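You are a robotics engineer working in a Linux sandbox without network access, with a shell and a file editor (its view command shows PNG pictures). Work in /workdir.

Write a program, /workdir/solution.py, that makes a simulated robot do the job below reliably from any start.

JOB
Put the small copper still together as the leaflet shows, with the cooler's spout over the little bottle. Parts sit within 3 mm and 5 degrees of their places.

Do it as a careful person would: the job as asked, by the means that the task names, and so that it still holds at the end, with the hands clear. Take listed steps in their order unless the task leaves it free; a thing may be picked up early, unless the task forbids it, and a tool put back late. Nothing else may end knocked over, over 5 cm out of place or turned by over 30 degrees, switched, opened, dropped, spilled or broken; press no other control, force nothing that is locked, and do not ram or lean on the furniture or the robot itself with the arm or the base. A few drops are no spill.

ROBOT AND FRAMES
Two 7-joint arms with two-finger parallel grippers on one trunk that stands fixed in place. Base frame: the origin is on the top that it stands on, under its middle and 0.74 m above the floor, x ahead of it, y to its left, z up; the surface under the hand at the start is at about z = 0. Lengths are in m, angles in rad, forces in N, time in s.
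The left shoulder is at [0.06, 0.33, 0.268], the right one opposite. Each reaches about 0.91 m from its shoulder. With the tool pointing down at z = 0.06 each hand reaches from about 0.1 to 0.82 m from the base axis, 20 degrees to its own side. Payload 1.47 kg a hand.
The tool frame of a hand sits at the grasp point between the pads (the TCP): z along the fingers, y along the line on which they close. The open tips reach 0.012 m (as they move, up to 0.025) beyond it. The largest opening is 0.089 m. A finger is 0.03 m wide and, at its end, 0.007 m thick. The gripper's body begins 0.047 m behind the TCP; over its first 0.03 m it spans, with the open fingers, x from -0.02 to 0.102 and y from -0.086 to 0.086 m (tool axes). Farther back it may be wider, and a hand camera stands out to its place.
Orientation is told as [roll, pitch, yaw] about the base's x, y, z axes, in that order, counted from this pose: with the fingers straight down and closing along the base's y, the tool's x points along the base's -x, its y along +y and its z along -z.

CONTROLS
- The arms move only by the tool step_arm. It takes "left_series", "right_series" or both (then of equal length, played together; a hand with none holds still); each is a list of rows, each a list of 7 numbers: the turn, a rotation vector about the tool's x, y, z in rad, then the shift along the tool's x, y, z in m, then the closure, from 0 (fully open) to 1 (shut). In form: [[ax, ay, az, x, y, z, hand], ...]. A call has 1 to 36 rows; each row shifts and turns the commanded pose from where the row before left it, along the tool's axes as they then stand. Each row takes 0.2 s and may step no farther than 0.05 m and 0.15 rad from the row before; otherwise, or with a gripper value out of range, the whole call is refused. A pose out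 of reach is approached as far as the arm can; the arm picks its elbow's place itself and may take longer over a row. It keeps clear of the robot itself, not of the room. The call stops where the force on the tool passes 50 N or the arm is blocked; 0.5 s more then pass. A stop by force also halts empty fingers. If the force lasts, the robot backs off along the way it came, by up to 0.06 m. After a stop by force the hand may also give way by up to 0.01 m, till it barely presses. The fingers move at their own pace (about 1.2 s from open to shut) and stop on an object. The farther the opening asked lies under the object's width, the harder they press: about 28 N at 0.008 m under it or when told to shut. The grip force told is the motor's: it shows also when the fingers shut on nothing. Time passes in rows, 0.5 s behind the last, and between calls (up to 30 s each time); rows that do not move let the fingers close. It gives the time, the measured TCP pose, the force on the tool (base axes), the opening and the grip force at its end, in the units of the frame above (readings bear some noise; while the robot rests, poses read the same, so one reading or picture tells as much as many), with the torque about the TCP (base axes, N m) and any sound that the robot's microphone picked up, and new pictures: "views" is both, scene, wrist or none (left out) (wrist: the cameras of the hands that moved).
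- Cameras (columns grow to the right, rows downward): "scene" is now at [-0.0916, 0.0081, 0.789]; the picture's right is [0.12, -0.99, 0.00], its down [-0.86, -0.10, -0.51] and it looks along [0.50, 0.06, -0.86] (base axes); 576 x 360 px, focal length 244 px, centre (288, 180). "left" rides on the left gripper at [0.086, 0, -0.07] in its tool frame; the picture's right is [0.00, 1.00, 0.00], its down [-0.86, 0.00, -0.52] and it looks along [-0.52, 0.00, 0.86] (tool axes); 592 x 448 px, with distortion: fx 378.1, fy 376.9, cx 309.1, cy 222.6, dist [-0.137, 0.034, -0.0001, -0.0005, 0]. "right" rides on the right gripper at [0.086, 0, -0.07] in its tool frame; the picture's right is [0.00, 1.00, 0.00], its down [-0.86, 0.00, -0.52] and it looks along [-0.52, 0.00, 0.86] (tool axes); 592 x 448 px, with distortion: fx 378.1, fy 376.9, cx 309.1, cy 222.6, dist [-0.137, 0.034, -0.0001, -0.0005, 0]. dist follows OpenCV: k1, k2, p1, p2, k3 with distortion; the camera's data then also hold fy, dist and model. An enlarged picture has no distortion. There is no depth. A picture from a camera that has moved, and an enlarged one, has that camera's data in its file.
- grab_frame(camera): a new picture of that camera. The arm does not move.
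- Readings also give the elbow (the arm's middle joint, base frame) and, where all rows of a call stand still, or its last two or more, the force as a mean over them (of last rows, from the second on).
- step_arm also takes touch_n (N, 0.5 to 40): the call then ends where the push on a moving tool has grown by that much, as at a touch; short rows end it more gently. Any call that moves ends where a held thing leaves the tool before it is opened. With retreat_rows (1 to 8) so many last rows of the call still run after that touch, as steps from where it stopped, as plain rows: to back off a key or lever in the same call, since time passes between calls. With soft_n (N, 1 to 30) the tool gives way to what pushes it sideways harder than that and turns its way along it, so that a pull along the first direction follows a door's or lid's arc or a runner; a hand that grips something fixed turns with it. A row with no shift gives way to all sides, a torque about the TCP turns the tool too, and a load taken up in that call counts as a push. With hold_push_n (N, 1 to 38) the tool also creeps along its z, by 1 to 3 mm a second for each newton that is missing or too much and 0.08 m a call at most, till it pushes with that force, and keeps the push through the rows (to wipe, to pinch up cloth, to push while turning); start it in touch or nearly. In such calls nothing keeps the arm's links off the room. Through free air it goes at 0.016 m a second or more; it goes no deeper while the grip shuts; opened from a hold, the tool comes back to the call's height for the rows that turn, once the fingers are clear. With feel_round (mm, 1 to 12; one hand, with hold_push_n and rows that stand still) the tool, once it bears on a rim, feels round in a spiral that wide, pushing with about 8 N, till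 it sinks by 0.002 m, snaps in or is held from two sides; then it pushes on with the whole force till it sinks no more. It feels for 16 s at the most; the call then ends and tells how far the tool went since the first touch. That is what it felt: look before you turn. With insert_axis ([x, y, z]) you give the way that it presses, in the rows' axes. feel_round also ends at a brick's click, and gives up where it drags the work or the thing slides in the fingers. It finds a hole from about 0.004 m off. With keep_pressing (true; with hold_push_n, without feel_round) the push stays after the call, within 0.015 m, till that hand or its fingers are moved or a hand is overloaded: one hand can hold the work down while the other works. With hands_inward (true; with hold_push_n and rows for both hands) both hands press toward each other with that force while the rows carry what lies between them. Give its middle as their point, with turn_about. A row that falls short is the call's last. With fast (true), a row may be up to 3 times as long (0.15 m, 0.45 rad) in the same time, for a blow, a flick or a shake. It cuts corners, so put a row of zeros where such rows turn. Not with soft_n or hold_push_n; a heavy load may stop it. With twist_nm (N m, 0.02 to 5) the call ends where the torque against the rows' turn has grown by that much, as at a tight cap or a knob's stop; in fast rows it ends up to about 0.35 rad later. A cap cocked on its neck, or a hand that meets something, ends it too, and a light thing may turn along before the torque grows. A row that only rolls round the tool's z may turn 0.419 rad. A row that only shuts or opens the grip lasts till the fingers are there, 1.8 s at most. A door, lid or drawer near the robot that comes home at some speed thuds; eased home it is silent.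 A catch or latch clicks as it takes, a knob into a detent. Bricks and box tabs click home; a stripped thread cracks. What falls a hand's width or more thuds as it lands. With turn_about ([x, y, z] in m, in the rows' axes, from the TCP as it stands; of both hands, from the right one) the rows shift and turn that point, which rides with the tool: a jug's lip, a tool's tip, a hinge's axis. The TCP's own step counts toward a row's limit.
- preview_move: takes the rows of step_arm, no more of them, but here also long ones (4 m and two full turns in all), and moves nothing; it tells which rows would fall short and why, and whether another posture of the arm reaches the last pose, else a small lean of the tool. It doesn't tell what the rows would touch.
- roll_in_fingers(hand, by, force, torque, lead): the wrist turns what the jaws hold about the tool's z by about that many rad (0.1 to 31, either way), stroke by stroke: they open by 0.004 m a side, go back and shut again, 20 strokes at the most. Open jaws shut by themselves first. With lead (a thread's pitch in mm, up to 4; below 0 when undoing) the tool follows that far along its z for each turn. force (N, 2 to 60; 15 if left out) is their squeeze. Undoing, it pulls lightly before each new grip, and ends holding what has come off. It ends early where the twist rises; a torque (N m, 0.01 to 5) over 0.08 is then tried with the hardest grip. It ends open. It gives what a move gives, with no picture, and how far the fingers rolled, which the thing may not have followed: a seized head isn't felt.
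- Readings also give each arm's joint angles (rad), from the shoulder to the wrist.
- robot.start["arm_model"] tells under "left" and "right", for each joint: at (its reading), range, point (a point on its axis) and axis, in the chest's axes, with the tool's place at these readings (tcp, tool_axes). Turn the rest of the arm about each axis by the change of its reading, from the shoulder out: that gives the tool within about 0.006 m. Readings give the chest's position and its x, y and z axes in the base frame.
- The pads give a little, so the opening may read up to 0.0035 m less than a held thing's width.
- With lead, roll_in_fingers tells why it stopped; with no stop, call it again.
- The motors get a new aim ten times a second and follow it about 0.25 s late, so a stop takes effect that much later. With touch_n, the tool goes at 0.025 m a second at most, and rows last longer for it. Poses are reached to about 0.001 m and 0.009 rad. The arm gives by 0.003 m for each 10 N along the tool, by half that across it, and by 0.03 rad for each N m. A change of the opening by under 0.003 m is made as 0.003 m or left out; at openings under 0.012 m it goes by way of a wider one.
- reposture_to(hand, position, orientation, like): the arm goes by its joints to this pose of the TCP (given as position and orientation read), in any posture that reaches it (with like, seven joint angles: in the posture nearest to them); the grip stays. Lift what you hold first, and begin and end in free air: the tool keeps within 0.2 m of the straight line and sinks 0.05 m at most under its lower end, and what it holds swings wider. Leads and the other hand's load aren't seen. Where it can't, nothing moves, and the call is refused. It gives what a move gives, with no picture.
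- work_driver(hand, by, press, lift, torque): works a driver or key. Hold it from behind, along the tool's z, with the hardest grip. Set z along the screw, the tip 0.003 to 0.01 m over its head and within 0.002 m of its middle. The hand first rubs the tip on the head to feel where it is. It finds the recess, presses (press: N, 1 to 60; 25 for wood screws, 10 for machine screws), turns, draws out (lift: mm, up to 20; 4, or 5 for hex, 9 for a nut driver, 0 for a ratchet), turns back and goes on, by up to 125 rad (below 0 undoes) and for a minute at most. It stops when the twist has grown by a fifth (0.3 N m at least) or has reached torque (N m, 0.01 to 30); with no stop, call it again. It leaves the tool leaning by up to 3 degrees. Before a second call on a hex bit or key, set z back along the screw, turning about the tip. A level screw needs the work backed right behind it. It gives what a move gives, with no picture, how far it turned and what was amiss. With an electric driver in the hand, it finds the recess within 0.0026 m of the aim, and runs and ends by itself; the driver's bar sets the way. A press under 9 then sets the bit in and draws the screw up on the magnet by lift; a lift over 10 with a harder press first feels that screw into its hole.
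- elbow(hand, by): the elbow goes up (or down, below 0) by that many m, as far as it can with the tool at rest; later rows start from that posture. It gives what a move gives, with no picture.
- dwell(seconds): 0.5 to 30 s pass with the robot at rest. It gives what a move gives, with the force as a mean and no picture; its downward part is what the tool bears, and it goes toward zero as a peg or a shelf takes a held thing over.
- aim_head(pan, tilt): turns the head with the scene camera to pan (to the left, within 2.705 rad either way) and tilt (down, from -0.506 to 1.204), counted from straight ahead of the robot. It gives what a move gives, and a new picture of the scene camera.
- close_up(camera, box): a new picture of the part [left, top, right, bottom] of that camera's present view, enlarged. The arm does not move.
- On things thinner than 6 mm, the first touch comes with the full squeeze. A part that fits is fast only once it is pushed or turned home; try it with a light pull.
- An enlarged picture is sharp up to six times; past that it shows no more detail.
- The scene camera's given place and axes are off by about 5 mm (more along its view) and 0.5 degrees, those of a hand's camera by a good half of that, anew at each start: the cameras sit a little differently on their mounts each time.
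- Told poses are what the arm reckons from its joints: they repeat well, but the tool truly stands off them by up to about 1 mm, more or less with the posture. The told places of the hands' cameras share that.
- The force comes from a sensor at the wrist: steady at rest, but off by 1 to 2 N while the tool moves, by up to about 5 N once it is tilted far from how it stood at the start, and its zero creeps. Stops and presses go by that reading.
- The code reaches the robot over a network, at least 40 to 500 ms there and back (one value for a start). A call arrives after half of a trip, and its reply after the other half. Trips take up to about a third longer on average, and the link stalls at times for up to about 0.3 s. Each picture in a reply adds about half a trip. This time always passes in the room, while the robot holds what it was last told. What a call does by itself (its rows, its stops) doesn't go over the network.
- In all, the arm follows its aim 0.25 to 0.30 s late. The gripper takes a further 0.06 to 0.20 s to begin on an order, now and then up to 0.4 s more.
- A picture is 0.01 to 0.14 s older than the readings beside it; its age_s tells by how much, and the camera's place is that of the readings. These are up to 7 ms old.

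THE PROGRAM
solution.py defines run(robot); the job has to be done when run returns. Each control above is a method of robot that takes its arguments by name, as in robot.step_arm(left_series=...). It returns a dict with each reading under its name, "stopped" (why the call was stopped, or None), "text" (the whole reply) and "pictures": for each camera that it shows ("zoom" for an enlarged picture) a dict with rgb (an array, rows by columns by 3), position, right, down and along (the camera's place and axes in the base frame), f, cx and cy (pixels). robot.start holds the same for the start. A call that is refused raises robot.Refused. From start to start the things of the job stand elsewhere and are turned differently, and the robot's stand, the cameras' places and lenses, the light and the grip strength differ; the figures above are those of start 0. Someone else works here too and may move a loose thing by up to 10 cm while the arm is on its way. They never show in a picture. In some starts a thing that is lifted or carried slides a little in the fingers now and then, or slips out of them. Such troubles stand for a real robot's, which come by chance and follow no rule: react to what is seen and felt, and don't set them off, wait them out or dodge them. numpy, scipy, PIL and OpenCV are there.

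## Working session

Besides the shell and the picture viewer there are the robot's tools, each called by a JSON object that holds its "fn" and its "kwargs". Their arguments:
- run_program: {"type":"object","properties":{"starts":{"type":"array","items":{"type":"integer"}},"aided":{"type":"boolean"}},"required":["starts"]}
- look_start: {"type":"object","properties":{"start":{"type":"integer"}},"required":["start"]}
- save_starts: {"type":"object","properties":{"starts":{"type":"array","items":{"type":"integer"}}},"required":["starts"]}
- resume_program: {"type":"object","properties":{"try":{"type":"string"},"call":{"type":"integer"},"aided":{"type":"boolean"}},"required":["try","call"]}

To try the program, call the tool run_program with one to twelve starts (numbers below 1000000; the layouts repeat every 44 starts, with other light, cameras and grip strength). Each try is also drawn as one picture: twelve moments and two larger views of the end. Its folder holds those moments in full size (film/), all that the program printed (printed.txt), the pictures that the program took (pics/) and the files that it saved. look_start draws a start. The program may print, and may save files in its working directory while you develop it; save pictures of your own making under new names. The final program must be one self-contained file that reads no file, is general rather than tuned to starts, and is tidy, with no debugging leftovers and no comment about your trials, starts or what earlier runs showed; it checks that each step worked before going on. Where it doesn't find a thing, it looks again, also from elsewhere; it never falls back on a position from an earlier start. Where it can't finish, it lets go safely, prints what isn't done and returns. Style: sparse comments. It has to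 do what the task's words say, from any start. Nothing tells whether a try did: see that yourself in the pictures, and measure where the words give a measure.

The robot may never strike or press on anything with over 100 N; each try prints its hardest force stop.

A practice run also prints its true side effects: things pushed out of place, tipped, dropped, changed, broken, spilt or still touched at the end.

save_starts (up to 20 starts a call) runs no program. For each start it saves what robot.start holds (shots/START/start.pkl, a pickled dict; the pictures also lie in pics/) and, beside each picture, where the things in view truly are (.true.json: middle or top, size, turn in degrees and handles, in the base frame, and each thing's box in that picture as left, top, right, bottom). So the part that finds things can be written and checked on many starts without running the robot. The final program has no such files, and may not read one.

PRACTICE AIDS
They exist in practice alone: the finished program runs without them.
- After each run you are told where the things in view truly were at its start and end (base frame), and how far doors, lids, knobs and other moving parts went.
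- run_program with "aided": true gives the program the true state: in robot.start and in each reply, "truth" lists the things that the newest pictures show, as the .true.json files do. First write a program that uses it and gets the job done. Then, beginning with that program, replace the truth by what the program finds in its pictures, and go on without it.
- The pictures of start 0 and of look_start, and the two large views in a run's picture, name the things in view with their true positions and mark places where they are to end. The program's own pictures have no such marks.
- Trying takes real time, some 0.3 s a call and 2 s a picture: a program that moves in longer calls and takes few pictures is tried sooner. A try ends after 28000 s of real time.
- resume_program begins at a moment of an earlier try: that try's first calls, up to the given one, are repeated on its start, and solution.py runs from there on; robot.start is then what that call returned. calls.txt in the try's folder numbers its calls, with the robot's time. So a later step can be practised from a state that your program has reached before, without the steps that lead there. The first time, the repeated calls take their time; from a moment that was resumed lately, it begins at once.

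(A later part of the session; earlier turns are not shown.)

```bash
cd /workdir; cat src/a_geometry.py src/b_models.py
```

```text
"""Puts the small copper still together in the order of its leaflet."""
from contextlib import suppress
from copy import copy
from dataclasses import dataclass
from functools import cached_property, lru_cache
from itertools import islice, product

import cv2
import numpy as np
from scipy.ndimage import gaussian_filter, map_coordinates, maximum_filter
from scipy.spatial.distance import cdist
from scipy.spatial.transform import Rotation

MM = 0.001
UP = np.array([0.0, 0.0, 1.0])
DOWNWARD = np.diag([-1.0, 1.0, -1.0])


# ---------------------------------------------------------------- frames

def unit(v):
    v = np.asarray(v, float)
    return v / np.maximum(np.linalg.norm(v, axis=-1, keepdims=True), 1e-12)


def rot(vector):
    return Rotation.from_rotvec(vector).as_matrix()


def rotvec(matrix):
    return Rotation.from_matrix(matrix).as_rotvec()


def frame(position=(0, 0, 0), axes=np.eye(3)):
    position, axes = np.asarray(position, float), np.asarray(axes, float)
    out = np.zeros(np.broadcast_shapes(position.shape[:-1], axes.shape[:-2]) + (4, 4))
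    out[..., :3, :3], out[..., :3, 3], out[..., 3, 3] = axes, position, 1
    return out


def apply(pose, points):
    return np.asarray(points) @ np.swapaxes(pose[..., :3, :3], -1, -2) + (
        pose[:3, 3] if pose.ndim == 2 else pose[..., None, :3, 3])


def inverse(pose):
    back = np.swapaxes(pose[..., :3, :3], -1, -2)
    return frame(-(back @ pose[..., :3, 3:])[..., 0], back)


def shifted(pose, by):
    return frame(pose[..., :3, 3] + by, pose[..., :3, :3])


def spin(angle):
    return frame(axes=rot(np.multiply.outer(angle, UP)))


def swing(a, b):
    """The smallest rotation that takes direction a to direction b."""
    axis = np.cross(a, b)
    sine = np.linalg.norm(axis, axis=-1, keepdims=True)
    axis = np.where(sine < 1e-9, [1.0, 0, 0], unit(axis))
    return rot(axis * np.arctan2(sine, np.sum(a * b, axis=-1, keepdims=True)))


def angle_between(a, b):
    return np.arccos(np.clip(np.sum(unit(a) * unit(b), axis=-1), -1, 1))


def apart(a, b):
    """Distance and angle between two poses."""
    return np.linalg.norm(a[:3, 3] - b[:3, 3]), np.linalg.norm(rotvec(a[:3, :3].T @ b[:3, :3]))


def wrap(angle):
    return (angle + np.pi) % (2 * np.pi) - np.pi


def heading(v):
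    return np.arctan2(v[..., 1], v[..., 0])


def around(angle):
    return np.stack([np.cos(angle), np.sin(angle), np.zeros_like(angle)], -1)


def to_polyline(points, corners):
    """Distance of points to each piece of a polyline."""
    start, along = corners[:-1], np.diff(corners, axis=0)
    offset = points[..., None, :] - start
    share = np.clip(np.sum(offset * along, -1) / np.sum(along ** 2, -1), 0, 1)
    return np.linalg.norm(offset - share[..., None] * along, axis=-1)


def lattice(*axes):
    return np.stack(np.meshgrid(*axes, indexing="ij"), -1)


def ramp(x, low, high):
    return np.clip((x - low) / (high - low), 0, 1)


def spaced(a, b, pitch):
    count = max(1, int(round(np.linalg.norm(b - a) / pitch)))
    return a + np.outer((np.arange(count) + 0.5) / count, b - a)


# ---------------------------------------------------------------- solids
# Each gives its signed distance, balls (x, y, z, radius) that stand for it in collision checks, and its edges as
# seen from an eye: points, tangents and outward normals.

class Lathe:
    """Solid of revolution. The outline (r, z in mm) runs counterclockwise; paint has a letter for each piece."""
    CELL = 0.4 * MM

    def __init__(self, outline, paint, at=(0, 0, 0)):
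        self.outline = np.array(outline, float) * MM
        self.paint, self.at = paint, np.array(at, float) * MM
        along = unit(np.diff(self.outline, axis=0))
        self.normals = np.stack([along[:, 1], -along[:, 0]], -1)
        self.low = np.array([0, self.outline[:, 1].min() - 8 * MM])
        self.high = self.outline.max(0) + 8 * MM
        self.field = None
        reach = np.array([self.outline[:, 0].max()] * 2)
        self.bounds = self.at + [[*-reach, self.outline[:, 1].min()], [*reach, self.outline[:, 1].max()]]

    def _cells(self, points):
        if self.field is None:
            grid = lattice(*[np.arange(a, b + 2 * self.CELL, self.CELL) for a, b in zip(self.low, self.high)])
            gaps = to_polyline(grid, self.outline)
            corners = np.round((self.outline - self.low)[:, ::-1] / self.CELL * 16).astype(np.int32)
            inside = cv2.fillPoly(np.zeros(grid.shape[:2], np.uint8), [corners], 1, shift=4)
            self.field = np.where(inside, -1, 1) * gaps.min(-1)
            self.letters = np.array(list(self.paint))[gaps.argmin(-1)]
        p = points - self.at
        r, z = np.hypot(p[..., 0], p[..., 1]), p[..., 2]
        rc, zc = np.minimum(r, self.high[0]), np.clip(z, self.low[1], self.high[1])
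        cells = (rc / self.CELL + 0.5).astype(int), ((zc - self.low[1]) / self.CELL + 0.5).astype(int)
        return cells, np.hypot(r - rc, z - zc)

    def distance(self, points):
        cells, beyond = self._cells(points)
        return self.field[cells] + beyond

    def colour(self, points):
        cells, _ = self._cells(points)
        return self.letters[cells]

    def balls(self):
        rings = np.concatenate([self.outline] + [spaced(a, b, 12 * MM) for a, b in zip(self.outline, self.outline[1:])
                                                 if np.linalg.norm(b - a) > 14 * MM])
        points = [r * around(np.linspace(0, 2 * np.pi, int(r * 600) + 1, endpoint=False)) + z * UP for r, z in rings]
        return np.pad(np.concatenate(points) + self.at, ((0, 0), (0, 1)))

    def edges(self, eye, pitch):
        eye = eye - self.at
        span, bearing = max(np.hypot(*eye[:2]), 1e-6), heading(eye)
        ends, normals = self.outline, self.normals
        found = []
        for a, b, (nr, nz) in zip(ends[:-1], ends[1:], normals):
            cosine = (nr * a[0] - nz * (eye[2] - a[1])) / (nr * span) if nr > 1e-3 else 2
            if abs(cosine) < 1 and np.linalg.norm(b - a) > 2.5 * MM:
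                rz = spaced(a, b, pitch)
                for side in (-1, 1):
                    out = around(bearing + side * np.arccos(cosine))
                    found.append((rz @ [out, UP], np.tile(unit(b - a) @ [out, UP], (len(rz), 1)),
                                  np.tile(nr * out + nz * UP, (len(rz), 1))))
        closed = ends[0, 0] > 0
        for i in range(0 if closed else 1, len(ends) - 1):
            (r, z), before, after = ends[i], normals[i - 1], normals[i]
            out = around(np.linspace(0, 2 * np.pi, max(8, int(2 * np.pi * r / pitch)), endpoint=False))
            points = r * out + z * UP
            faces = [np.sum((n[0] * out + n[1] * UP) * (eye - points), -1) > 0 for n in (before, after)]
            crease = before @ after < 0.6 or self.paint[i - 1] != self.paint[i]
            keep = (faces[0] != faces[1]) | (faces[0] & crease)
            mean = unit(before + after)
            found.append((points[keep], np.cross(UP, out[keep]), mean[0] * out[keep] + mean[1] * UP))
        points, tangents, outward = map(np.concatenate, zip(*found))
        return points + self.at, tangents, outward


class Tube:
    def __init__(self, centre_line, radius, paint):
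        self.line, self.radius, self.paint = np.array(centre_line, float) * MM, radius * MM, paint
        self.bounds = np.array([self.line.min(0) - self.radius, self.line.max(0) + self.radius])

    def distance(self, points):
        gap = to_polyline(points, self.line).min(-1) - self.radius
        for end, inner in (self.line[:2], self.line[:-3:-1]):
            past = (points - end) @ unit(end - inner)
            near = np.linalg.norm(points - end, axis=-1) < 2 * self.radius
            gap = np.where(near, np.maximum(gap, past), gap)
        return gap

    def colour(self, points):
        return np.full(points.shape[:-1], self.paint)

    def samples(self, pitch):
        runs = [spaced(a, b, pitch) for a, b in zip(self.line[:-1], self.line[1:])]
        along = np.repeat(unit(np.diff(self.line, axis=0)), [len(r) for r in runs], axis=0)
        return np.concatenate(runs), along

    def balls(self):
        return np.pad(self.samples(self.radius)[0], ((0, 0), (0, 1)), constant_values=self.radius)

    def edges(self, eye, pitch):
        centres, along = self.samples(pitch)
        side = unit(np.cross(along, eye - centres))
        found = [(centres + s * self.radius * side, along, s * side) for s in (-1, 1)]
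        for end, inner in (self.line[:2], self.line[:-3:-1]):
            axis = unit(end - inner)
            count = max(8, int(4 * np.pi * self.radius / pitch))
            out = around(np.linspace(0, 2 * np.pi, count, endpoint=False)) @ swing(UP, axis).T
            out = out[(out @ (eye - end) > 0) | (axis @ (eye - end) > 0)]
            found.append((end + self.radius * out, np.cross(axis, out), unit(out + axis)))
        return tuple(map(np.concatenate, zip(*found)))


class Block:
    """Box between two corners (mm), with round wells (x, y, radius, floor height) sunk from its top."""

    def __init__(self, low, high, paint="w", wells=()):
        self.bounds, self.paint = np.array([low, high], float) * MM, paint
        self.wells = np.array(wells, float).reshape(-1, 4) * MM

    def distance(self, points):
        q = np.abs(points - self.bounds.mean(0)) - np.diff(self.bounds, axis=0)[0] / 2
        gap = np.linalg.norm(np.maximum(q, 0), axis=-1) + np.minimum(q.max(-1), 0)
        for x, y, radius, floor in self.wells:
            within = radius - np.hypot(points[..., 0] - x, points[..., 1] - y)
            gap = np.maximum(gap, np.minimum(within, points[..., 2] - floor))
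        return gap

    def colour(self, points):
        return np.full(points.shape[:-1], self.paint)

    def balls(self):
        radius = min(np.ptp(self.bounds, axis=0).min() / 2, 12 * MM)
        pitch = max(1.5 * radius, 8 * MM)
        grid = lattice(*[np.linspace(a, b, int(np.ceil((b - a - 1e-6) / pitch)) + 1)
                         for a, b in zip(self.bounds[0] + radius, self.bounds[1] - radius)])
        return np.pad(grid.reshape(-1, 3), ((0, 0), (0, 1)), constant_values=radius)

    def edges(self, eye, pitch):
        (x0, y0, _), (x1, y1, top) = self.bounds
        ring = np.array([[x0, y0, top], [x1, y0, top], [x1, y1, top], [x0, y1, top], [x0, y0, top]])
        found = []
        for a, b in zip(ring[:-1], ring[1:]):
            points, along = spaced(a, b, 2 * pitch), unit(b - a)
            found.append((points, np.tile(along, (len(points), 1)),
                          np.tile(unit(np.cross(along, UP) + UP), (len(points), 1))))
        for x, y, radius, _ in self.wells:
            rim = min([top] + [w[3] for w in self.wells if w[2] > radius and np.hypot(w[0] - x, w[1] - y) < radius])
            out = around(np.linspace(0, 2 * np.pi, int(2 * np.pi * radius / pitch), endpoint=False))
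            found.append(([x, y, rim] + radius * out, np.cross(UP, out), unit(UP - out)))
        return tuple(map(np.concatenate, zip(*found)))


class Balls:
    def __init__(self, balls):
        self.centres, self.radii = balls[:, :3], balls[:, 3]
        self.bounds = np.array([(self.centres - balls[:, 3:]).min(0), (self.centres + balls[:, 3:]).max(0)])

    def distance(self, points):
        gaps = cdist(points.reshape(-1, 3), self.centres) - self.radii
        return gaps.min(-1).reshape(points.shape[:-1])

    def balls(self):
        return np.column_stack([self.centres, self.radii])


class Shape:
    def __init__(self, *solids):
        self.solids = solids
        corners = np.concatenate([s.bounds for s in solids])
        self.bounds = np.array([corners.min(0), corners.max(0)])
        self.middle = self.bounds.mean(0)
        self.radius = np.linalg.norm(self.bounds[1] - self.middle)

    def distance(self, points):
        return np.min([s.distance(points) for s in self.solids], axis=0)

    def colour(self, points):
        nearest = np.argmin([s.distance(points) for s in self.solids], axis=0)
        return np.choose(nearest, [s.colour(points) for s in self.solids])

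    @cached_property
    def balls(self):
        return np.concatenate([s.balls() for s in self.solids])

    def edges(self, eye, pitch):
        return tuple(map(np.concatenate, zip(*[s.edges(eye, pitch) for s in self.solids])))

    def blocks(self, points, eye):
        """Which of the points this shape hides from the eye."""
        hidden = np.zeros(len(points), bool)
        rays = eye - points
        rays[np.abs(rays) < 1e-9] = 1e-9
        for solid in self.solids:
            cuts = (solid.bounds[:, None] - points) / rays
            enter, leave = np.maximum(cuts.min(0).max(-1), 0), np.minimum(cuts.max(0).min(-1), 1)
            cross = np.flatnonzero((enter < leave) & ~hidden)
            if len(cross):
                steps = np.linspace(enter[cross], leave[cross], 40 if isinstance(solid, Lathe) else 20)
                hidden[cross] = solid.distance(points[cross] + steps[..., None] * rays[cross]).min(0) < -0.1 * MM
        return hidden


# ---------------------------------------------------------------- the kit (mm)
# Paints: c copper, b brass, k black, u blue, v lavender, w wood or anything else.

BOARD_TOP, PLATE_TOP = 12, 34
FIRE_WELL, BOTTLE_WELL, CUP = (4.6, 59.9), (-36.3, -70.1), (21.9, -70.1)

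# The stand's frame lies on the table under its middle, with x along its short side, from the bottle to the cup.
STAND = Shape(
    Block((-61.8, -114.8, BOARD_TOP), (61.8, 114.8, PLATE_TOP),
          wells=[(*FIRE_WELL, 29.5, 24), (*FIRE_WELL, 18.1, 18), (*BOTTLE_WELL, 14.8, 24)]),
    Lathe([(0, 34), (20, 34), (20, 39), (11.5, 47), (15, 80), (11.5, 104), (18, 112), (18, 119), (31.9, 119),
           (31.9, 131.8), (29.8, 131.8), (28.5, 122), (0, 122)], "wwwwwwwbbbbb", (*CUP, 0)))
BOARD = Shape(Block((-115.5, -360, 0), (134.5, 360, BOARD_TOP)))
TABLE = np.array([[-400, -570], [285, 580]]) * MM
FURNITURE = Shape(Block((-800, -1000, -100), (900, 1000, 0)), Block((286, 10, 0), (900, 600, 100)),
                  Block((264, 0, 92), (900, 600, 138)), Block((480, -1000, 0), (900, 1000, 500)))
HOLDER = Shape(Block((69, -331, BOARD_TOP), (102, -171, 42.5)),
               Lathe([(0, 42), (10, 42), (10, 64), (0, 64)], "www", (85, -184, 0)))

# The leaflet stands like a tent. Its frame lies in the middle of its front foot.
LEAFLET_FACE, LEAFLET_BACK = Shape(Block((0, -212, 0), (40, 212, 283))), Shape(Block((96, -212, 0), (195, 212, 267)))
LEAFLET_LEAN = frame(axes=rot([0, 0.35, 0]))

# The robot's own fixed parts, in the base frame.
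TRUNK = Shape(Lathe([(0, 0), (52, 0), (52, 100), (0, 100)], "www"), Block((-40, -30, 60), (62, 30, 140)),
              *[Lathe([(0, 0), (65, 0), (65, 12), (50, 20), (52, 150), (66, 200), (66, 300), (0, 320)], "w" * 7,
                      (60, y, 0)) for y in (-330, 330)])
MAST = Shape(Block((-130, -35, 100), (15, 35, 300)), Block((-180, -35, 300), (-40, 35, 850)))
ROBOT = (TRUNK, np.eye(4)), (MAST, np.eye(4))


def bend(centre, radius, start, end, plane):
    angles = np.radians(np.linspace(start, end, 6))
    return list(np.array(centre) + radius * np.stack([np.cos(angles), np.sin(angles)], -1) @ np.array(plane))


class Part:
    """hue is the paint that gives it away; grips are the round stretches (radius, from z, to z) to hold it by, and
    spans (x, from z, to z) the places where the fingers can close along its z instead."""

    def __init__(self, name, hue, grips, *solids, spans=()):
        self.name, self.hue, self.grips, self.spans = name, hue, np.array(grips) * MM, np.array(spans) * MM
        self.shape, self.body = Shape(*solids), Shape(solids[0])
        self.round = len(solids) == 1
        self.paints = sorted(set("".join(s.paint for s in solids)) - {"w"})


XZ = [(1, 0, 0), (0, 0, 1)]
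BURNER = Part("burner", "b", [(5, 28.5, 35.8), (17.5, 2, 22)], Lathe(
    [(0, 0), (15.7, 0), (17.5, 2), (17.5, 21.8), (9, 28), (5, 28), (5, 35.8), (2.4, 35.8), (1.9, 43.4), (0, 43.4)],
    "bbbbbbbww"))
DRUM = Part("drum", "k", [(28.8, 2, 55)], Lathe(
    [(25.9, 0), (27.3, 0), (28.8, 2), (28.8, 55.2), (25.9, 55.2), (25.9, 0)], "kkkkk"))
BOILER = Part("boiler", "c", [(26.5, 62, 83.5), (24.8, 0, 6.5)], Lathe(
    [(0, 0), (23.3, 0), (24.8, 2), (24.8, 6.5), (32.5, 6.5), (41, 16.5), (44.3, 28.5), (46.2, 29.5), (46.2, 32.5),
     (44.5, 33.5), (43.2, 44.5), (35, 56), (26.5, 61.5), (26.5, 83.6), (24.6, 83.6), (23.5, 81), (23.5, 61.5),
     (0, 61.5)], "ccccccbbbcccccccc"))
COLUMN = Part("column", "cv", [(26.5, 11, 52)], Lathe(
    [(0, 0), (21, 0), (22.5, 2), (22.5, 11), (26.5, 11), (26.5, 36), (26.5, 52), (24.6, 52), (23.5, 49),
     (23.5, 38), (0, 38)], "bbbbbccccv"))
HEAD = Part("head", "c", [(9, 58.5, 74), (28.9, 20, 32)], Lathe(
    [(0, 0), (21, 0), (22.5, 2), (22.5, 11), (26.4, 11), (28.9, 20.5), (28.9, 32), (22.8, 45.5), (9, 58.2), (9, 74),
     (6.8, 74), (5.5, 71), (5.5, 58), (0, 58)], "ccccccccbbbbc"), spans=[(0, 0, 74)])
BOTTLE = Part("bottle", "u", [(14, 2, 39.5), (8, 51, 60)], Lathe(
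    [(0, 0), (12.3, 0), (14, 2), (14, 39.5), (8, 51), (8, 60), (6, 60), (6, 48), (0, 48)], "uuuuuuuu"),
    spans=[(0, 0, 60)])
COOLER = Part("cooler", "c", [(27.2, 2, 79), (9, 80, 96)], Lathe(
    [(0, 0), (25.4, 0), (27.2, 2), (27.2, 36.3), (28, 38), (27.2, 39.7), (27.2, 69.3), (28, 71), (27.2, 72.7),
     (27.2, 79.2), (8.8, 79.2), (8.8, 96.2), (6.8, 96.2), (5.8, 93), (5.8, 80), (0, 80)], "cccbbcbbccbbbbc"),
    Tube([(26, 0, 25.3), *bend((48, 0, 13.4), 10, 87, 0, XZ), (58, 0, 3)], 2.5, "b"))
# The pipe's z runs along its handle toward the short leg, and its legs point along x.
PIPE = Part("pipe", "c", [(9, -22, 22)], Lathe([(0, -22.2), (9, -22.2), (9, 22.2), (0, 22.2)], "www"),
            Tube([(88, 0, -65.7), *bend((24.5, 0, -41.2), 24.5, 270, 180, XZ),
                  *bend((24.5, 0, 41.2), 24.5, 180, 90, XZ), (51, 0, 65.7)], 4.2, "c"),
            spans=[(38, 61.5, 69.9), (38, -69.9, -61.5), (55, -69.9, -61.5)])
PARTS = (BURNER, DRUM, BOILER, COLUMN, HEAD, BOTTLE, COOLER, PIPE)

SOCKET_DEPTH, SHORT_LEG = 0.017, 0.051
ALLOWED_GAP, ALLOWED_ANGLE = 3 * MM, np.radians(5)


def pipe_between(short_end, long_end):
    """The pipe's pose with its legs at two points, the short one's height deciding."""
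    along = unit((short_end - long_end) * [1, 1, 0])
    return frame((short_end + long_end) / 2 * [1, 1, 0] + (short_end[2] + SHORT_LEG) * UP,
                 np.column_stack([-UP, np.cross(along, -UP), along]))


def on_stand(spot, height):
    return frame(np.array([*spot, height]) * MM)


SEATS = {BURNER: on_stand(FIRE_WELL, 18), DRUM: on_stand(FIRE_WELL, 24), BOILER: on_stand(FIRE_WELL, 70),
         COLUMN: on_stand(FIRE_WELL, 142), HEAD: on_stand(FIRE_WELL, 182.3), BOTTLE: on_stand(BOTTLE_WELL, 24),
         COOLER: on_stand(CUP, 122) @ spin(np.pi)}
SEATS[PIPE] = pipe_between(SEATS[HEAD][:3, 3] + (0.074 - SOCKET_DEPTH) * UP, SEATS[COOLER][:3, 3])
PIPE_IN_HOLDER = pipe_between(np.array([84.5, -184.3, 49.5]) * MM, np.array([84.5, -315.7, 12]) * MM)
BENEATH = {DRUM: BURNER, BOILER: DRUM, COLUMN: BOILER, HEAD: COLUMN}


def fingertip(width):
    """How far the tips reach beyond the TCP at an opening."""
    return np.sqrt(0.055 ** 2 - (0.0355 - (0.089 - width) / 2) ** 2) - 0.030


@lru_cache(200)
def gripper(width, margin=0):
    half, tip = width / 2 / MM, fingertip(width) / MM
    corners = [((-22, -52, -80), (22, 52, -47)), ((-40, -54, -160), (40, 54, -80))]
    for side in (-1, 1):
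        for x, inner, outer, back, front in ((16, 0, 7, 45, 0), (10, 6, 13.5, 47, 8), (16, -2, 21, 74, 44),
                                             (13, 11, 46, 99, 56)):
            y = sorted((side * (half + inner), side * (half + outer)))
            corners.append(((-x, y[0], tip - back), (x, y[1], tip - front)))
    return Shape(*[Block(np.subtract(low, margin), np.add(high, margin)) for low, high in corners])


CAMERA = Shape(Block((66, -26, -104), (112, 26, -50)), Block((35, -16, -135), (95, 16, -85)))
FULL_OPENING, GAPE = 0.089, 0.008


@lru_cache(200)
def hand_balls(width):
    """The hand with its fingers on a thing of that width, and opened to take it."""
    opened = gripper(min(width + GAPE, FULL_OPENING))
    balls = np.concatenate([gripper(width).balls, Shape(*opened.solids[2:]).balls, CAMERA.balls])
    balls[:, 3] += 4 * MM * (balls[:, 2] < -0.04)
    return balls
```

```bash
cd /workdir; cat src/c_edges.py src/d_search.py
```

```text
# ---------------------------------------------------------------- pictures and edge fitting

PAINTS = "cbkuvw"
GAMMA = 2.2
LINEAR = ((np.arange(256, dtype=np.float32) + 10) / 255) ** GAMMA


class View:
    """An undistorted picture, with the camera's pose and the things known to stand in front of it."""

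    def __init__(self, camera, picture, mount, masks=()):
        self.camera, self.picture, self.mount, self.masks = camera, picture, mount, list(masks)
        self.rgb = np.asarray(picture["rgb"], np.uint8)
        self.told = frame(picture["position"], Rotation.from_matrix(
            np.array([picture["right"], picture["down"], picture["along"]]).T).as_matrix())
        self.f, self.centre = picture["f"], np.array([picture["cx"], picture["cy"]]) - 0.5
        self.size = np.array(self.rgb.shape[1::-1])
        self.cache = {}

    @property
    def pose(self):
        offset, seat = self.mount[self.camera]
        return shifted(self.told @ seat, offset)

    @property
    def eye(self):
        return self.pose[:3, 3]

    def remounted(self, mount):
        view = copy(self)
        view.mount = mount
        return view

    def masked(self, *things):
        return View(self.camera, self.picture, self.mount, self.masks + list(things))

    def pixels(self, local):
        return self.centre + self.f * local[..., :2] / np.maximum(local[..., 2:], 1e-3)

    def project(self, points):
        return self.pixels(apply(inverse(self.pose), points))

    def contains(self, pixels, margin=0):
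        return np.all((pixels >= margin) & (pixels <= self.size - 1 - margin), -1)

    def on_plane(self, pixels, height):
        rays = np.concatenate([(pixels - self.centre) / self.f, np.ones_like(pixels[..., :1])], -1)
        rays = rays @ self.pose[:3, :3].T
        return self.eye + rays * (height - self.eye[2]) / np.minimum(rays[..., 2:], -1e-3)

    def smooth(self, sigma):
        return cv2.GaussianBlur(self.rgb.astype(np.float32), (0, 0), sigma)

    def linear(self, sigma):
        """The smoothed picture in linear light, where bright things don't look larger than they are."""
        return cv2.GaussianBlur(LINEAR[self.rgb], (0, 0), sigma)

    @cached_property
    def clear(self):
        """1 where the picture shows the table or things on it, 0 where a mask covers them."""
        mask = np.ones(self.rgb.shape[:2], np.uint8)
        for shape, pose in self.masks:
            for solid in shape.solids:
                balls = Shape(solid).balls
                local = apply(inverse(self.pose) @ pose, balls[:, :3])
                front = local[:, 2] > balls[:, 3] + 0.01
                pixels, radii = self.pixels(local[front]), 2 + 1.2 * self.f * balls[front, 3] / local[front, 2]
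                for pixel, radius in zip(pixels, radii):
                    cv2.circle(mask, pixel.astype(int), int(radius), 0, -1)
                if front.any() and not isinstance(solid, Balls):
                    cv2.fillConvexPoly(mask, cv2.convexHull(pixels.astype(np.int32)), 0)
        return mask

    def paints(self):
        """How much each pixel looks like each paint, judged against the wood around it."""
        spots = self.on_plane(lattice(np.arange(0, self.size[0], 4), np.arange(0, self.size[1], 4)), 0)
        table = np.all(np.abs(spots[..., :2] - (0.3, 0.05)) < (0.3, 0.55), -1).T & (self.clear[::4, ::4] > 0)
        wood = np.median(self.rgb[::4, ::4][table | (table.mean() < 0.05)], axis=0).astype(np.float32)
        red, light, blue = np.moveaxis(np.log((self.smooth(0.7) + 8) / (wood + 8)), -1, 0)
        red, blue = red - light, blue - light
        warm = red + 0.25 * light
        copper = ramp(warm, 0.1, 0.25)
        lavender = ramp(blue, 0.35, 0.65) * ramp(red, -0.3, -0.1) * ramp(-light, 0, 0.5)
        return dict(c=copper, v=lavender, u=ramp(blue - red, 0.95, 1.15),
                    b=ramp(0.3 * light - blue, 0.1, 0.3) * ramp(-warm, -0.35, -0.2),
                    k=ramp(-light, 0.6, 1.1) * (1 - copper), p=ramp(blue - red, 0.35, 0.55) * ramp(light, -0.1, 0.2))

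    def slopes(self):
        """Edge strength of each pixel, for edges that run in each of eight directions."""
        image = self.smooth(0.9)
        dx, dy = (cv2.Sobel(image, -1, *order, ksize=1) for order in ((1, 0), (0, 1)))
        across = np.array([np.linalg.norm(dy * np.cos(a) - dx * np.sin(a), axis=-1)
                           for a in np.arange(8, dtype=np.float32) * np.pi / 8])
        strength = np.maximum(across - 1.5 * np.roll(across, 4, 0), 0) / (4 + 0.06 * np.linalg.norm(image, axis=-1))
        return strength ** 2 / (strength ** 2 + 1)

    def layers(self, blur):
        """Edge and paint maps in one stack, with edges widened by blur pixels and an empty border."""
        if not self.cache:
            paints = self.paints()
            maps = [*self.slopes(), *(paints[c] for c in PAINTS[:-1]), np.ones_like(self.clear)]
            self.cache[0] = np.array([255 * layer for layer in maps]).astype(np.uint8)
        if blur not in self.cache:
            stack = self.cache[0].copy()
            kernel = cv2.getStructuringElement(cv2.MORPH_ELLIPSE, (2 * (blur // 2) + 1,) * 2)
            stack[:8] = [cv2.GaussianBlur(cv2.dilate(slope, kernel), (0, 0), 0.5 * blur) for slope in stack[:8]]
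            self.cache[blur] = np.pad(stack * self.clear, ((0, 0), (1, 1), (1, 1)))
        return self.cache[blur]

    def hidden(self, points, others=()):
        out = np.zeros(len(points), bool)
        for shape, pose in self.masks + list(others):
            back = inverse(pose)
            out |= shape.blocks(apply(back, points), apply(back, self.eye))
        return out


def nudge(x):
    return frame(x[:3], rot(x[3:6]))


def visible_edges(view, shape, pose, others, count):
    """Points on a shape's edges that a view shows, with their tangents, in the shape's frame."""
    eye = apply(inverse(pose), view.eye)
    points, tangents, outward = shape.edges(eye, min(shape.radius, 0.15) * 12 / count)
    keep = view.contains(view.project(apply(pose, points)), 4)
    points, tangents, lifted = points[keep], tangents[keep], (points + 0.7 * MM * outward)[keep]
    keep = ~shape.blocks(lifted, eye)
    keep[keep] = ~view.hidden(apply(pose, lifted[keep]), others)
    return points[keep], tangents[keep]


def edge_profiles(view, pixels, normals, step, half):
    """How strongly the colour changes across each edge point, at 2 * half + 1 offsets along its normal."""
    offsets = np.arange(-half - 1, half + 2) * step
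    image = view.linear(0.7 if step < 1.5 else 1.2 if step < 3 else 2.0)
    line = pixels[:, None] + offsets[:, None] * normals[:, None]
    strips = []
    for side in (-1.5, 0, 1.5):
        at = (line + side * step * normals[:, None, ::-1] * [1, -1]).astype(np.float32)
        strips.append(cv2.remap(image, at[..., 0], at[..., 1], cv2.INTER_LINEAR, borderMode=cv2.BORDER_REPLICATE))
    mean = np.mean(strips, axis=0)
    across = np.linalg.norm(mean[:, 2:] - mean[:, :-2], axis=-1)
    lengthwise = np.linalg.norm(strips[2] - strips[0], axis=-1)[:, 1:-1]
    level = cv2.blur(np.linalg.norm(mean[:, 1:-1], axis=-1), (2 * int(6 / step) + 1, 1))
    return np.maximum(across - 0.5 * lengthwise, 0) / (level * (0.11 + 0.028 * level ** (-1 / GAMMA)))


def align(sights, spread, reaches, prior=None, start=None, count=300):
    """Adjusts parameters until modelled edges lie on edges in the pictures.

    sights(x) lists (view, shape, pose, other things in the way) for parameters x. spread is how far each may be off,
    reaches how far (m) each round searches, and prior pulls them to zero. Returns x and the share of edges found
    in each sight.
    """
    spread = np.asarray(spread, float)
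    x = np.zeros(len(spread)) if start is None else np.array(start, float)
    pull = 1 / np.asarray(10 * spread if prior is None else prior, float)
    random = np.random.default_rng(0)
    half, support = 12, np.zeros(len(sights(x)))
    for reach in reaches:
        trials = [sights(x + 0.02 * d) for d in np.diag(spread)]
        jacobians, profiles, steps, owners = [], [], [], []
        for i, (view, shape, pose, others) in enumerate(sights(x)):
            points, tangents = visible_edges(view, shape, pose, others, count)
            if len(points) < 5:
                continue
            world = apply(pose, points)
            pixels = view.project(world)
            normals = unit(view.project(apply(pose, points + 1e-4 * tangents)) - pixels)[:, ::-1] * [1, -1]
            step = max(0.5, reach * view.f / np.linalg.norm(world - view.eye, axis=-1).mean() / half)
            moved = [trial[i][0].project(apply(trial[i][2], points)) - pixels for trial in trials]
            jacobians.append(np.sum(np.array(moved) * normals, -1).T / (0.02 * spread) / step)
            profiles.append(edge_profiles(view, pixels, normals, step, half))
            steps.append(np.full(len(points), step))
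            owners.append(np.full(len(points), i))
        if sum(map(len, steps)) < 20:
            return x, 0 * support
        jacobian, profile, step, owner = map(np.concatenate, (jacobians, profiles, steps, owners))
        padded = np.pad(profile, ((0, 0), (1, 1)), constant_values=np.inf)
        before, after = padded[:, :-2], padded[:, 2:]
        peak = (profile > before) & (profile >= after)
        strength = np.where(peak, profile ** 2 / (profile ** 2 + 1), 0)
        with np.errstate(invalid="ignore", divide="ignore"):
            vertex = (after - before) / (4 * profile - 2 * before - 2 * after)
        place = np.arange(-half, half + 1) + np.where(peak, vertex, 0)
        change = np.zeros(len(x))
        if reach > 1.5 * MM:
            change = consensus(strength, jacobian, spread * reach / reaches[0], x, pull, random)
        for width in (2.0, 1.5, 1.0, 1.0, 1.0):
            error = place - (jacobian @ change)[:, None]
            weight = strength * np.exp(-0.5 * (error / width) ** 2)
            weight /= weight.sum(1, keepdims=True) + 0.15
            trust = weight.sum(1) * 0.1 / width ** 2
            normal = jacobian.T @ (trust[:, None] * jacobian) + np.diag(pull ** 2)
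            change += np.linalg.solve(normal, jacobian.T @ (np.sum(weight * error, 1) * 0.1 / width ** 2)
                                      - pull ** 2 * (x + change))
        x += change
        error = (place - (jacobian @ change)[:, None]) * step[:, None]
        found = np.max(strength * np.exp(-0.5 * (error / 1.2) ** 2), 1)
        support = np.bincount(owner, found, len(support)) / (np.bincount(owner, None, len(support)) + 5)
    return x, support


def consensus(strength, jacobian, spread, x, pull, random):
    """The change of parameters that most edge points agree on, by narrowing random search."""
    half = strength.shape[1] // 2
    chosen = random.permutation(len(strength))[:500]
    strength, jacobian = strength[chosen].astype(np.float32), jacobian[chosen]
    mean, scatter = np.zeros(len(x)), np.diag(spread ** 2)
    for width in (2.0, 1.6, 1.3, 1.0, 1.0):
        table = np.pad(cv2.GaussianBlur(strength, (9, 1), width), ((0, 0), (1, 1)))
        changes = random.multivariate_normal(mean, scatter, 600, method="cholesky")
        changes[0] = mean
        cells = np.clip(np.rint(changes @ jacobian.T).astype(int) + half + 1, 0, 2 * half + 2)
        score = table[np.arange(len(table)), cells].mean(1) * width - 0.002 * np.sum(((x + changes) * pull) ** 2, 1)
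        best = changes[np.argsort(-score)[:25]]
        mean, scatter = best[:6].mean(0), 0.8 * np.atleast_2d(np.cov(best.T)) + 0.1 * scatter
    return mean


def fit_pose(shape, pose, views, spread, reaches, others=(), prior=None, pivot=None):
    """Refines a pose from views. spread (3 shifts, 3 turns) is in the axes of pivot, the shape's middle by default."""
    pivot = frame(apply(pose, shape.middle)) if pivot is None else pivot
    spread = np.asarray(spread, float)
    free = np.diag(spread)[spread > 0] > 0
    within = inverse(pivot) @ pose

    def placed(x):
        return pivot @ nudge(x @ free) @ within

    x, support = align(lambda x: [(view, shape, placed(x), others) for view in views], free @ spread, reaches,
                       None if prior is None else free @ np.asarray(prior, float))
    return placed(x), support


# ---------------------------------------------------------------- searching for parts

RIM, INSIDE, OUTSIDE = 60, 40, 24
STEP = np.radians(10)


@lru_cache(None)
def template(shape, polar, azimuth):
    """What a shape looks like from one side: edge points with tangents, painted points and points just beside it."""
    toward = np.sin(polar * STEP) * around(azimuth * STEP) + np.cos(polar * STEP) * UP
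    eye = shape.middle + 0.4 * toward
    points, tangents, outward = shape.edges(eye, shape.radius / 12)
    keep = ~shape.blocks(points + 0.7 * MM * outward, eye)
    span = np.linspace(-1.2, 1.2, 30) * shape.radius
    rays = unit(shape.middle + lattice(span, span, [0]).reshape(-1, 3) @ swing(UP, toward).T - eye)
    depth, nearest = np.full(len(rays), 0.4 - shape.radius), np.full(len(rays), np.inf)
    passing = np.zeros_like(rays)
    for _ in range(30):
        spots = eye + depth[:, None] * rays
        gap = shape.distance(spots)
        passing[gap < nearest], nearest = spots[gap < nearest], np.minimum(gap, nearest)
        depth += np.clip(gap, 0, 0.02)
    inside = passing[nearest < 0.5 * MM]
    inside = inside[shape.colour(inside) != "w"]
    outside = passing[(nearest > 2.5 * MM) & (nearest < 8 * MM)]

    def some(rows, count):
        return rows[np.random.default_rng(0).permutation(max(count, len(rows)))[:count] % len(rows)]

    inside = some(inside if len(inside) else points, INSIDE)
    return (np.concatenate([some(points[keep], RIM), inside, some(outside, OUTSIDE)]).astype(np.float32),
            some(tangents[keep], RIM).astype(np.float32), np.array([PAINTS.index(c) for c in shape.colour(inside)]))


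def likeness(part, shape, poses, views, blur, others=()):
    """How well each pose of a shape explains the edges and colours in the views, and how much of it they show."""
    total, shown = np.zeros(len(poses)), np.zeros(len(poses))
    for view in views:
        local = inverse(view.pose) @ poses
        near = np.flatnonzero(view.contains(view.pixels(apply(local, shape.middle[None])[:, 0]), -20))
        if not len(near):
            continue
        local = local[near]
        toward = unit(inverse(local)[:, :3, 3] - shape.middle)
        polar, azimuth = np.rint(angle_between(toward, UP) / STEP), np.rint(heading(toward) / STEP)
        if len(shape.solids) == 1:
            local, azimuth = local @ spin(heading(toward)), 0 * azimuth
        keys, index = np.unique(polar + 1j * azimuth, return_inverse=True)
        points, tangents, paints = (np.array(rows)[index] for rows in
                                    zip(*[template(shape, key.real, key.imag) for key in keys]))
        local = local.astype(np.float32)
        points, tangents = apply(local, points), tangents @ np.swapaxes(local[:, :3, :3], 1, 2)
        flat = points[..., :2] / np.maximum(points[..., 2:], 0.01)
        direction = np.rint(heading(tangents[..., :2] - flat[:, :RIM] * tangents[..., 2:]) * 8 / np.pi).astype(int) % 8
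        column, row = (np.clip(flat[..., i] * view.f + (view.centre[i] + 1.5), 0, view.size[i] + 1).astype(int)
                       for i in (0, 1))
        stack = view.layers(blur).reshape(14, -1)
        cells = row * (view.size[0] + 2) + column
        if others:
            cells[view.hidden(apply(view.pose, points.reshape(-1, 3)), others).reshape(cells.shape)] = 0
        rim, inside, outside = np.split(cells, [RIM, RIM + INSIDE], axis=1)
        spill = np.max([stack[8 + PAINTS.index(c)][outside] for c in part.paints], axis=0)
        total[near] += (stack[direction, rim].mean(1) + 0.5 * stack[8 + paints, inside].mean(1)
                        - 0.4 * spill.mean(1)) / 255
        shown[near] += stack[-1][cells].mean(1) / 255
    return total / (shown + 0.25), shown


def spout_likeness(pose, views):
    spout, values = COOLER.shape.solids[1], []
    for view in views:
        eye = apply(inverse(pose), view.eye)
        points, tangents, _ = spout.edges(eye, 1.5 * MM)
        pixels = view.project(apply(pose, points))
        keep = view.contains(pixels) & ~COOLER.body.blocks(points, eye)
        direction = np.rint(heading(view.project(apply(pose, points + MM * tangents)) - pixels) * 8 / np.pi)
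        column, row = (pixels[keep] + 1.5).astype(int).T
        stack = view.layers(2)
        values.append([stack[direction[keep].astype(int) % 8, row, column].sum(), stack[-1, row, column].sum()])
    found, shown = np.sum(values, axis=0)
    return found / (shown + 255 * 20)


def hole_likeness(pose, views):
    """How plainly the views show the drum's twelve air holes. They lie a little above its middle."""
    total = 0
    for view in views:
        angles = heading(apply(inverse(pose), view.eye)) + np.linspace(-1.05, 1.05, 60)
        ring = apply(pose, 0.029 * around(angles) + 0.031 * UP)
        pixels = view.project(ring)
        if view.contains(pixels).all() and not view.hidden(ring).any():
            grey = map_coordinates(np.log(view.smooth(0.8).mean(-1) + 8), pixels.T[::-1], order=1)
            total += abs(np.hanning(60) * (grey - grey.mean()) @ np.exp(12j * angles))
    return total


def hints(part, views, count, region):
    """Places on the table where the views show a part's colours."""
    spots = lattice(*[np.arange(a, b, 0.005) for a, b in region.T], [0.02, 0.04, 0.06])
    total, shown = np.zeros(spots.shape[:3]), np.zeros(spots.shape[:3])
    for view in views:
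        stack = view.layers(4)
        paint = stack[[8 + PAINTS.index(c) for c in part.hue]].max(0)
        column, row = np.moveaxis(np.clip(view.project(spots) + 1.5, 0, view.size + 1).astype(int), -1, 0)
        total += paint[row, column] / 255
        shown += stack[-1][row, column] / 255
    size = part.body.radius / 0.005
    share = total / (shown + 0.5)
    heat = (gaussian_filter(share, (0.4 * size,) * 2 + (0,)) - 0.7 * gaussian_filter(share, (size,) * 2 + (0,))).max(-1)
    peaks = np.flatnonzero((heat == maximum_filter(heat, 7)) & (heat > 0.03))
    return spots[:, :, 0].reshape(-1, 3)[peaks[np.argsort(-heat.flat[peaks])[:count]]]


def changed_places(before, after, count):
    """Places on the table where two views from the same place differ the most."""
    a, b = (np.log(view.smooth(1.5) + 8) for view in (before, after))
    change = np.linalg.norm(a - b - np.median(a - b, axis=(0, 1)), axis=-1) * before.clear * after.clear
    spots = after.on_plane(lattice(*map(np.arange, after.size)), 0.03).transpose(1, 0, 2)
    heat = gaussian_filter(np.minimum(change, 0.5), 6) * np.all(np.abs(spots[..., :2] - (0.3, 0)) < (0.4, 0.7), -1)
    peaks = np.flatnonzero((heat == maximum_filter(heat, 25)) & (heat > 0.1))
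    return spots.reshape(-1, 3)[peaks[np.argsort(-heat.flat[peaks])[:count]]]


def anneal(rate, poses, shift, turn, settle, random):
    """Climbs from a crowd of poses to the best few that differ. rate(poses, blur) scores them."""
    poses = settle(poses)
    scores, starts = rate(poses, 4), []
    while len(starts) < 4 and scores.max() > -1:
        starts.append(poses[scores.argmax()])
        scores[angle_between(poses[:, :3, 2], starts[-1][:3, 2]) < 0.6] = -1
    best = np.repeat(np.array(starts)[:, None], 4, axis=1)
    for scale, blur in ((1, 4), (0.7, 4), (0.5, 2), (0.35, 2), (0.25, 1), (0.15, 1)):
        crowd = np.tile(best, (1, 20, 1, 1))
        noise = random.normal(size=(2, crowd.size // 16, 3)) * scale * (np.arange(crowd.size // 16) % 80 >= 4)[:, None]
        flat = crowd.reshape(-1, 4, 4)
        flat = settle(frame(flat[:, :3, 3] + noise[0] * shift, rot(noise[1] * turn) @ flat[:, :3, :3]))
        scores = rate(flat, blur).reshape(len(best), -1)
        order = np.argsort(-scores, axis=1)[:, :4]
        best = np.take_along_axis(flat.reshape(crowd.shape), order[..., None, None], axis=1)
    order = np.argsort(-scores.max(1))
    return best[order, 0], scores.max(1)[order]


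def rested(shape, poses, ground):
    """The poses lowered or raised until the shape rests on the ground, a function of position."""
    points = apply(poses, shape.balls[:, :3])
    return shifted(poses, np.outer(np.max(ground(points) - points[..., 2] + shape.balls[:, 3], axis=1), UP))


def figure(part):
    """What the search goes by. The cooler's spout is looked for afterward."""
    return part.body if part is COOLER else part.shape


def end_for_end(part, pose):
    middle = part.body.middle - 8 * MM * UP * (part is COOLER)
    return pose @ frame(middle, rot([np.pi, 0, 0])) @ frame(-middle)


def oddness(pose):
    """A handicap for standing upside down: it is rare, and a plain underside matches too easily."""
    return 0.35 * (pose[2, 2] < -0.8)


def search_near(part, spot, views, ground, random):
    """The best poses of a part that rests near a spot, with their scores."""
    shape, count = figure(part), 8000 if part is PIPE else 2800
    if part is PIPE:
        angles = random.normal(0, [0, 0.15, 0.3], (count, 3)) * random.uniform(0, 2, (count, 1)) + [0, np.pi / 2, 0]
        angles += np.column_stack([random.uniform(0, 7, count), np.zeros(count), random.choice([-1.5, 1.5], count)])
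        axes = Rotation.from_euler("ZYZ", angles).as_matrix()
    else:
        lean = random.choice([0, 0, 0.4, 0.4, 0.8, 1.2, 1.57, 1.57, 1.57, 2, 2, 3], count)
        axes = rot(random.normal(lean, 0.08)[:, None] * around(random.uniform(0, 7, count)))
    centred = frame(-shape.middle)
    scatter = random.normal(size=(count, 3)) * (0.6 if part is PIPE else 0.17) * shape.radius

    def rate(poses, blur):
        return likeness(part, shape, poses @ centred, views, blur)[0]

    def settle(poses):
        return rested(shape, poses @ centred, ground) @ inverse(centred)

    poses, scores = anneal(rate, frame(spot + scatter, axes), 3 * MM, 0.15, settle, random)
    return list(zip(scores, poses @ centred))


def search_about(part, pose, views, random):
    """The best poses of a part near a given one, on whatever it may rest, with their scores."""
    shape = figure(part)
    centred = frame(-shape.middle)
    noise = random.normal(size=(2, 1500, 3)) * random.uniform(0, 1, (1500, 1))
    crowd = frame(apply(pose, shape.middle) + 0.012 * noise[0], rot(0.3 * noise[1]) @ pose[:3, :3])
    poses, scores = anneal(lambda poses, blur: likeness(part, shape, poses @ centred, views, blur)[0],
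                           crowd, 3 * MM, 0.1, lambda poses: poses, random)
    return list(zip(scores, poses @ centred))
```

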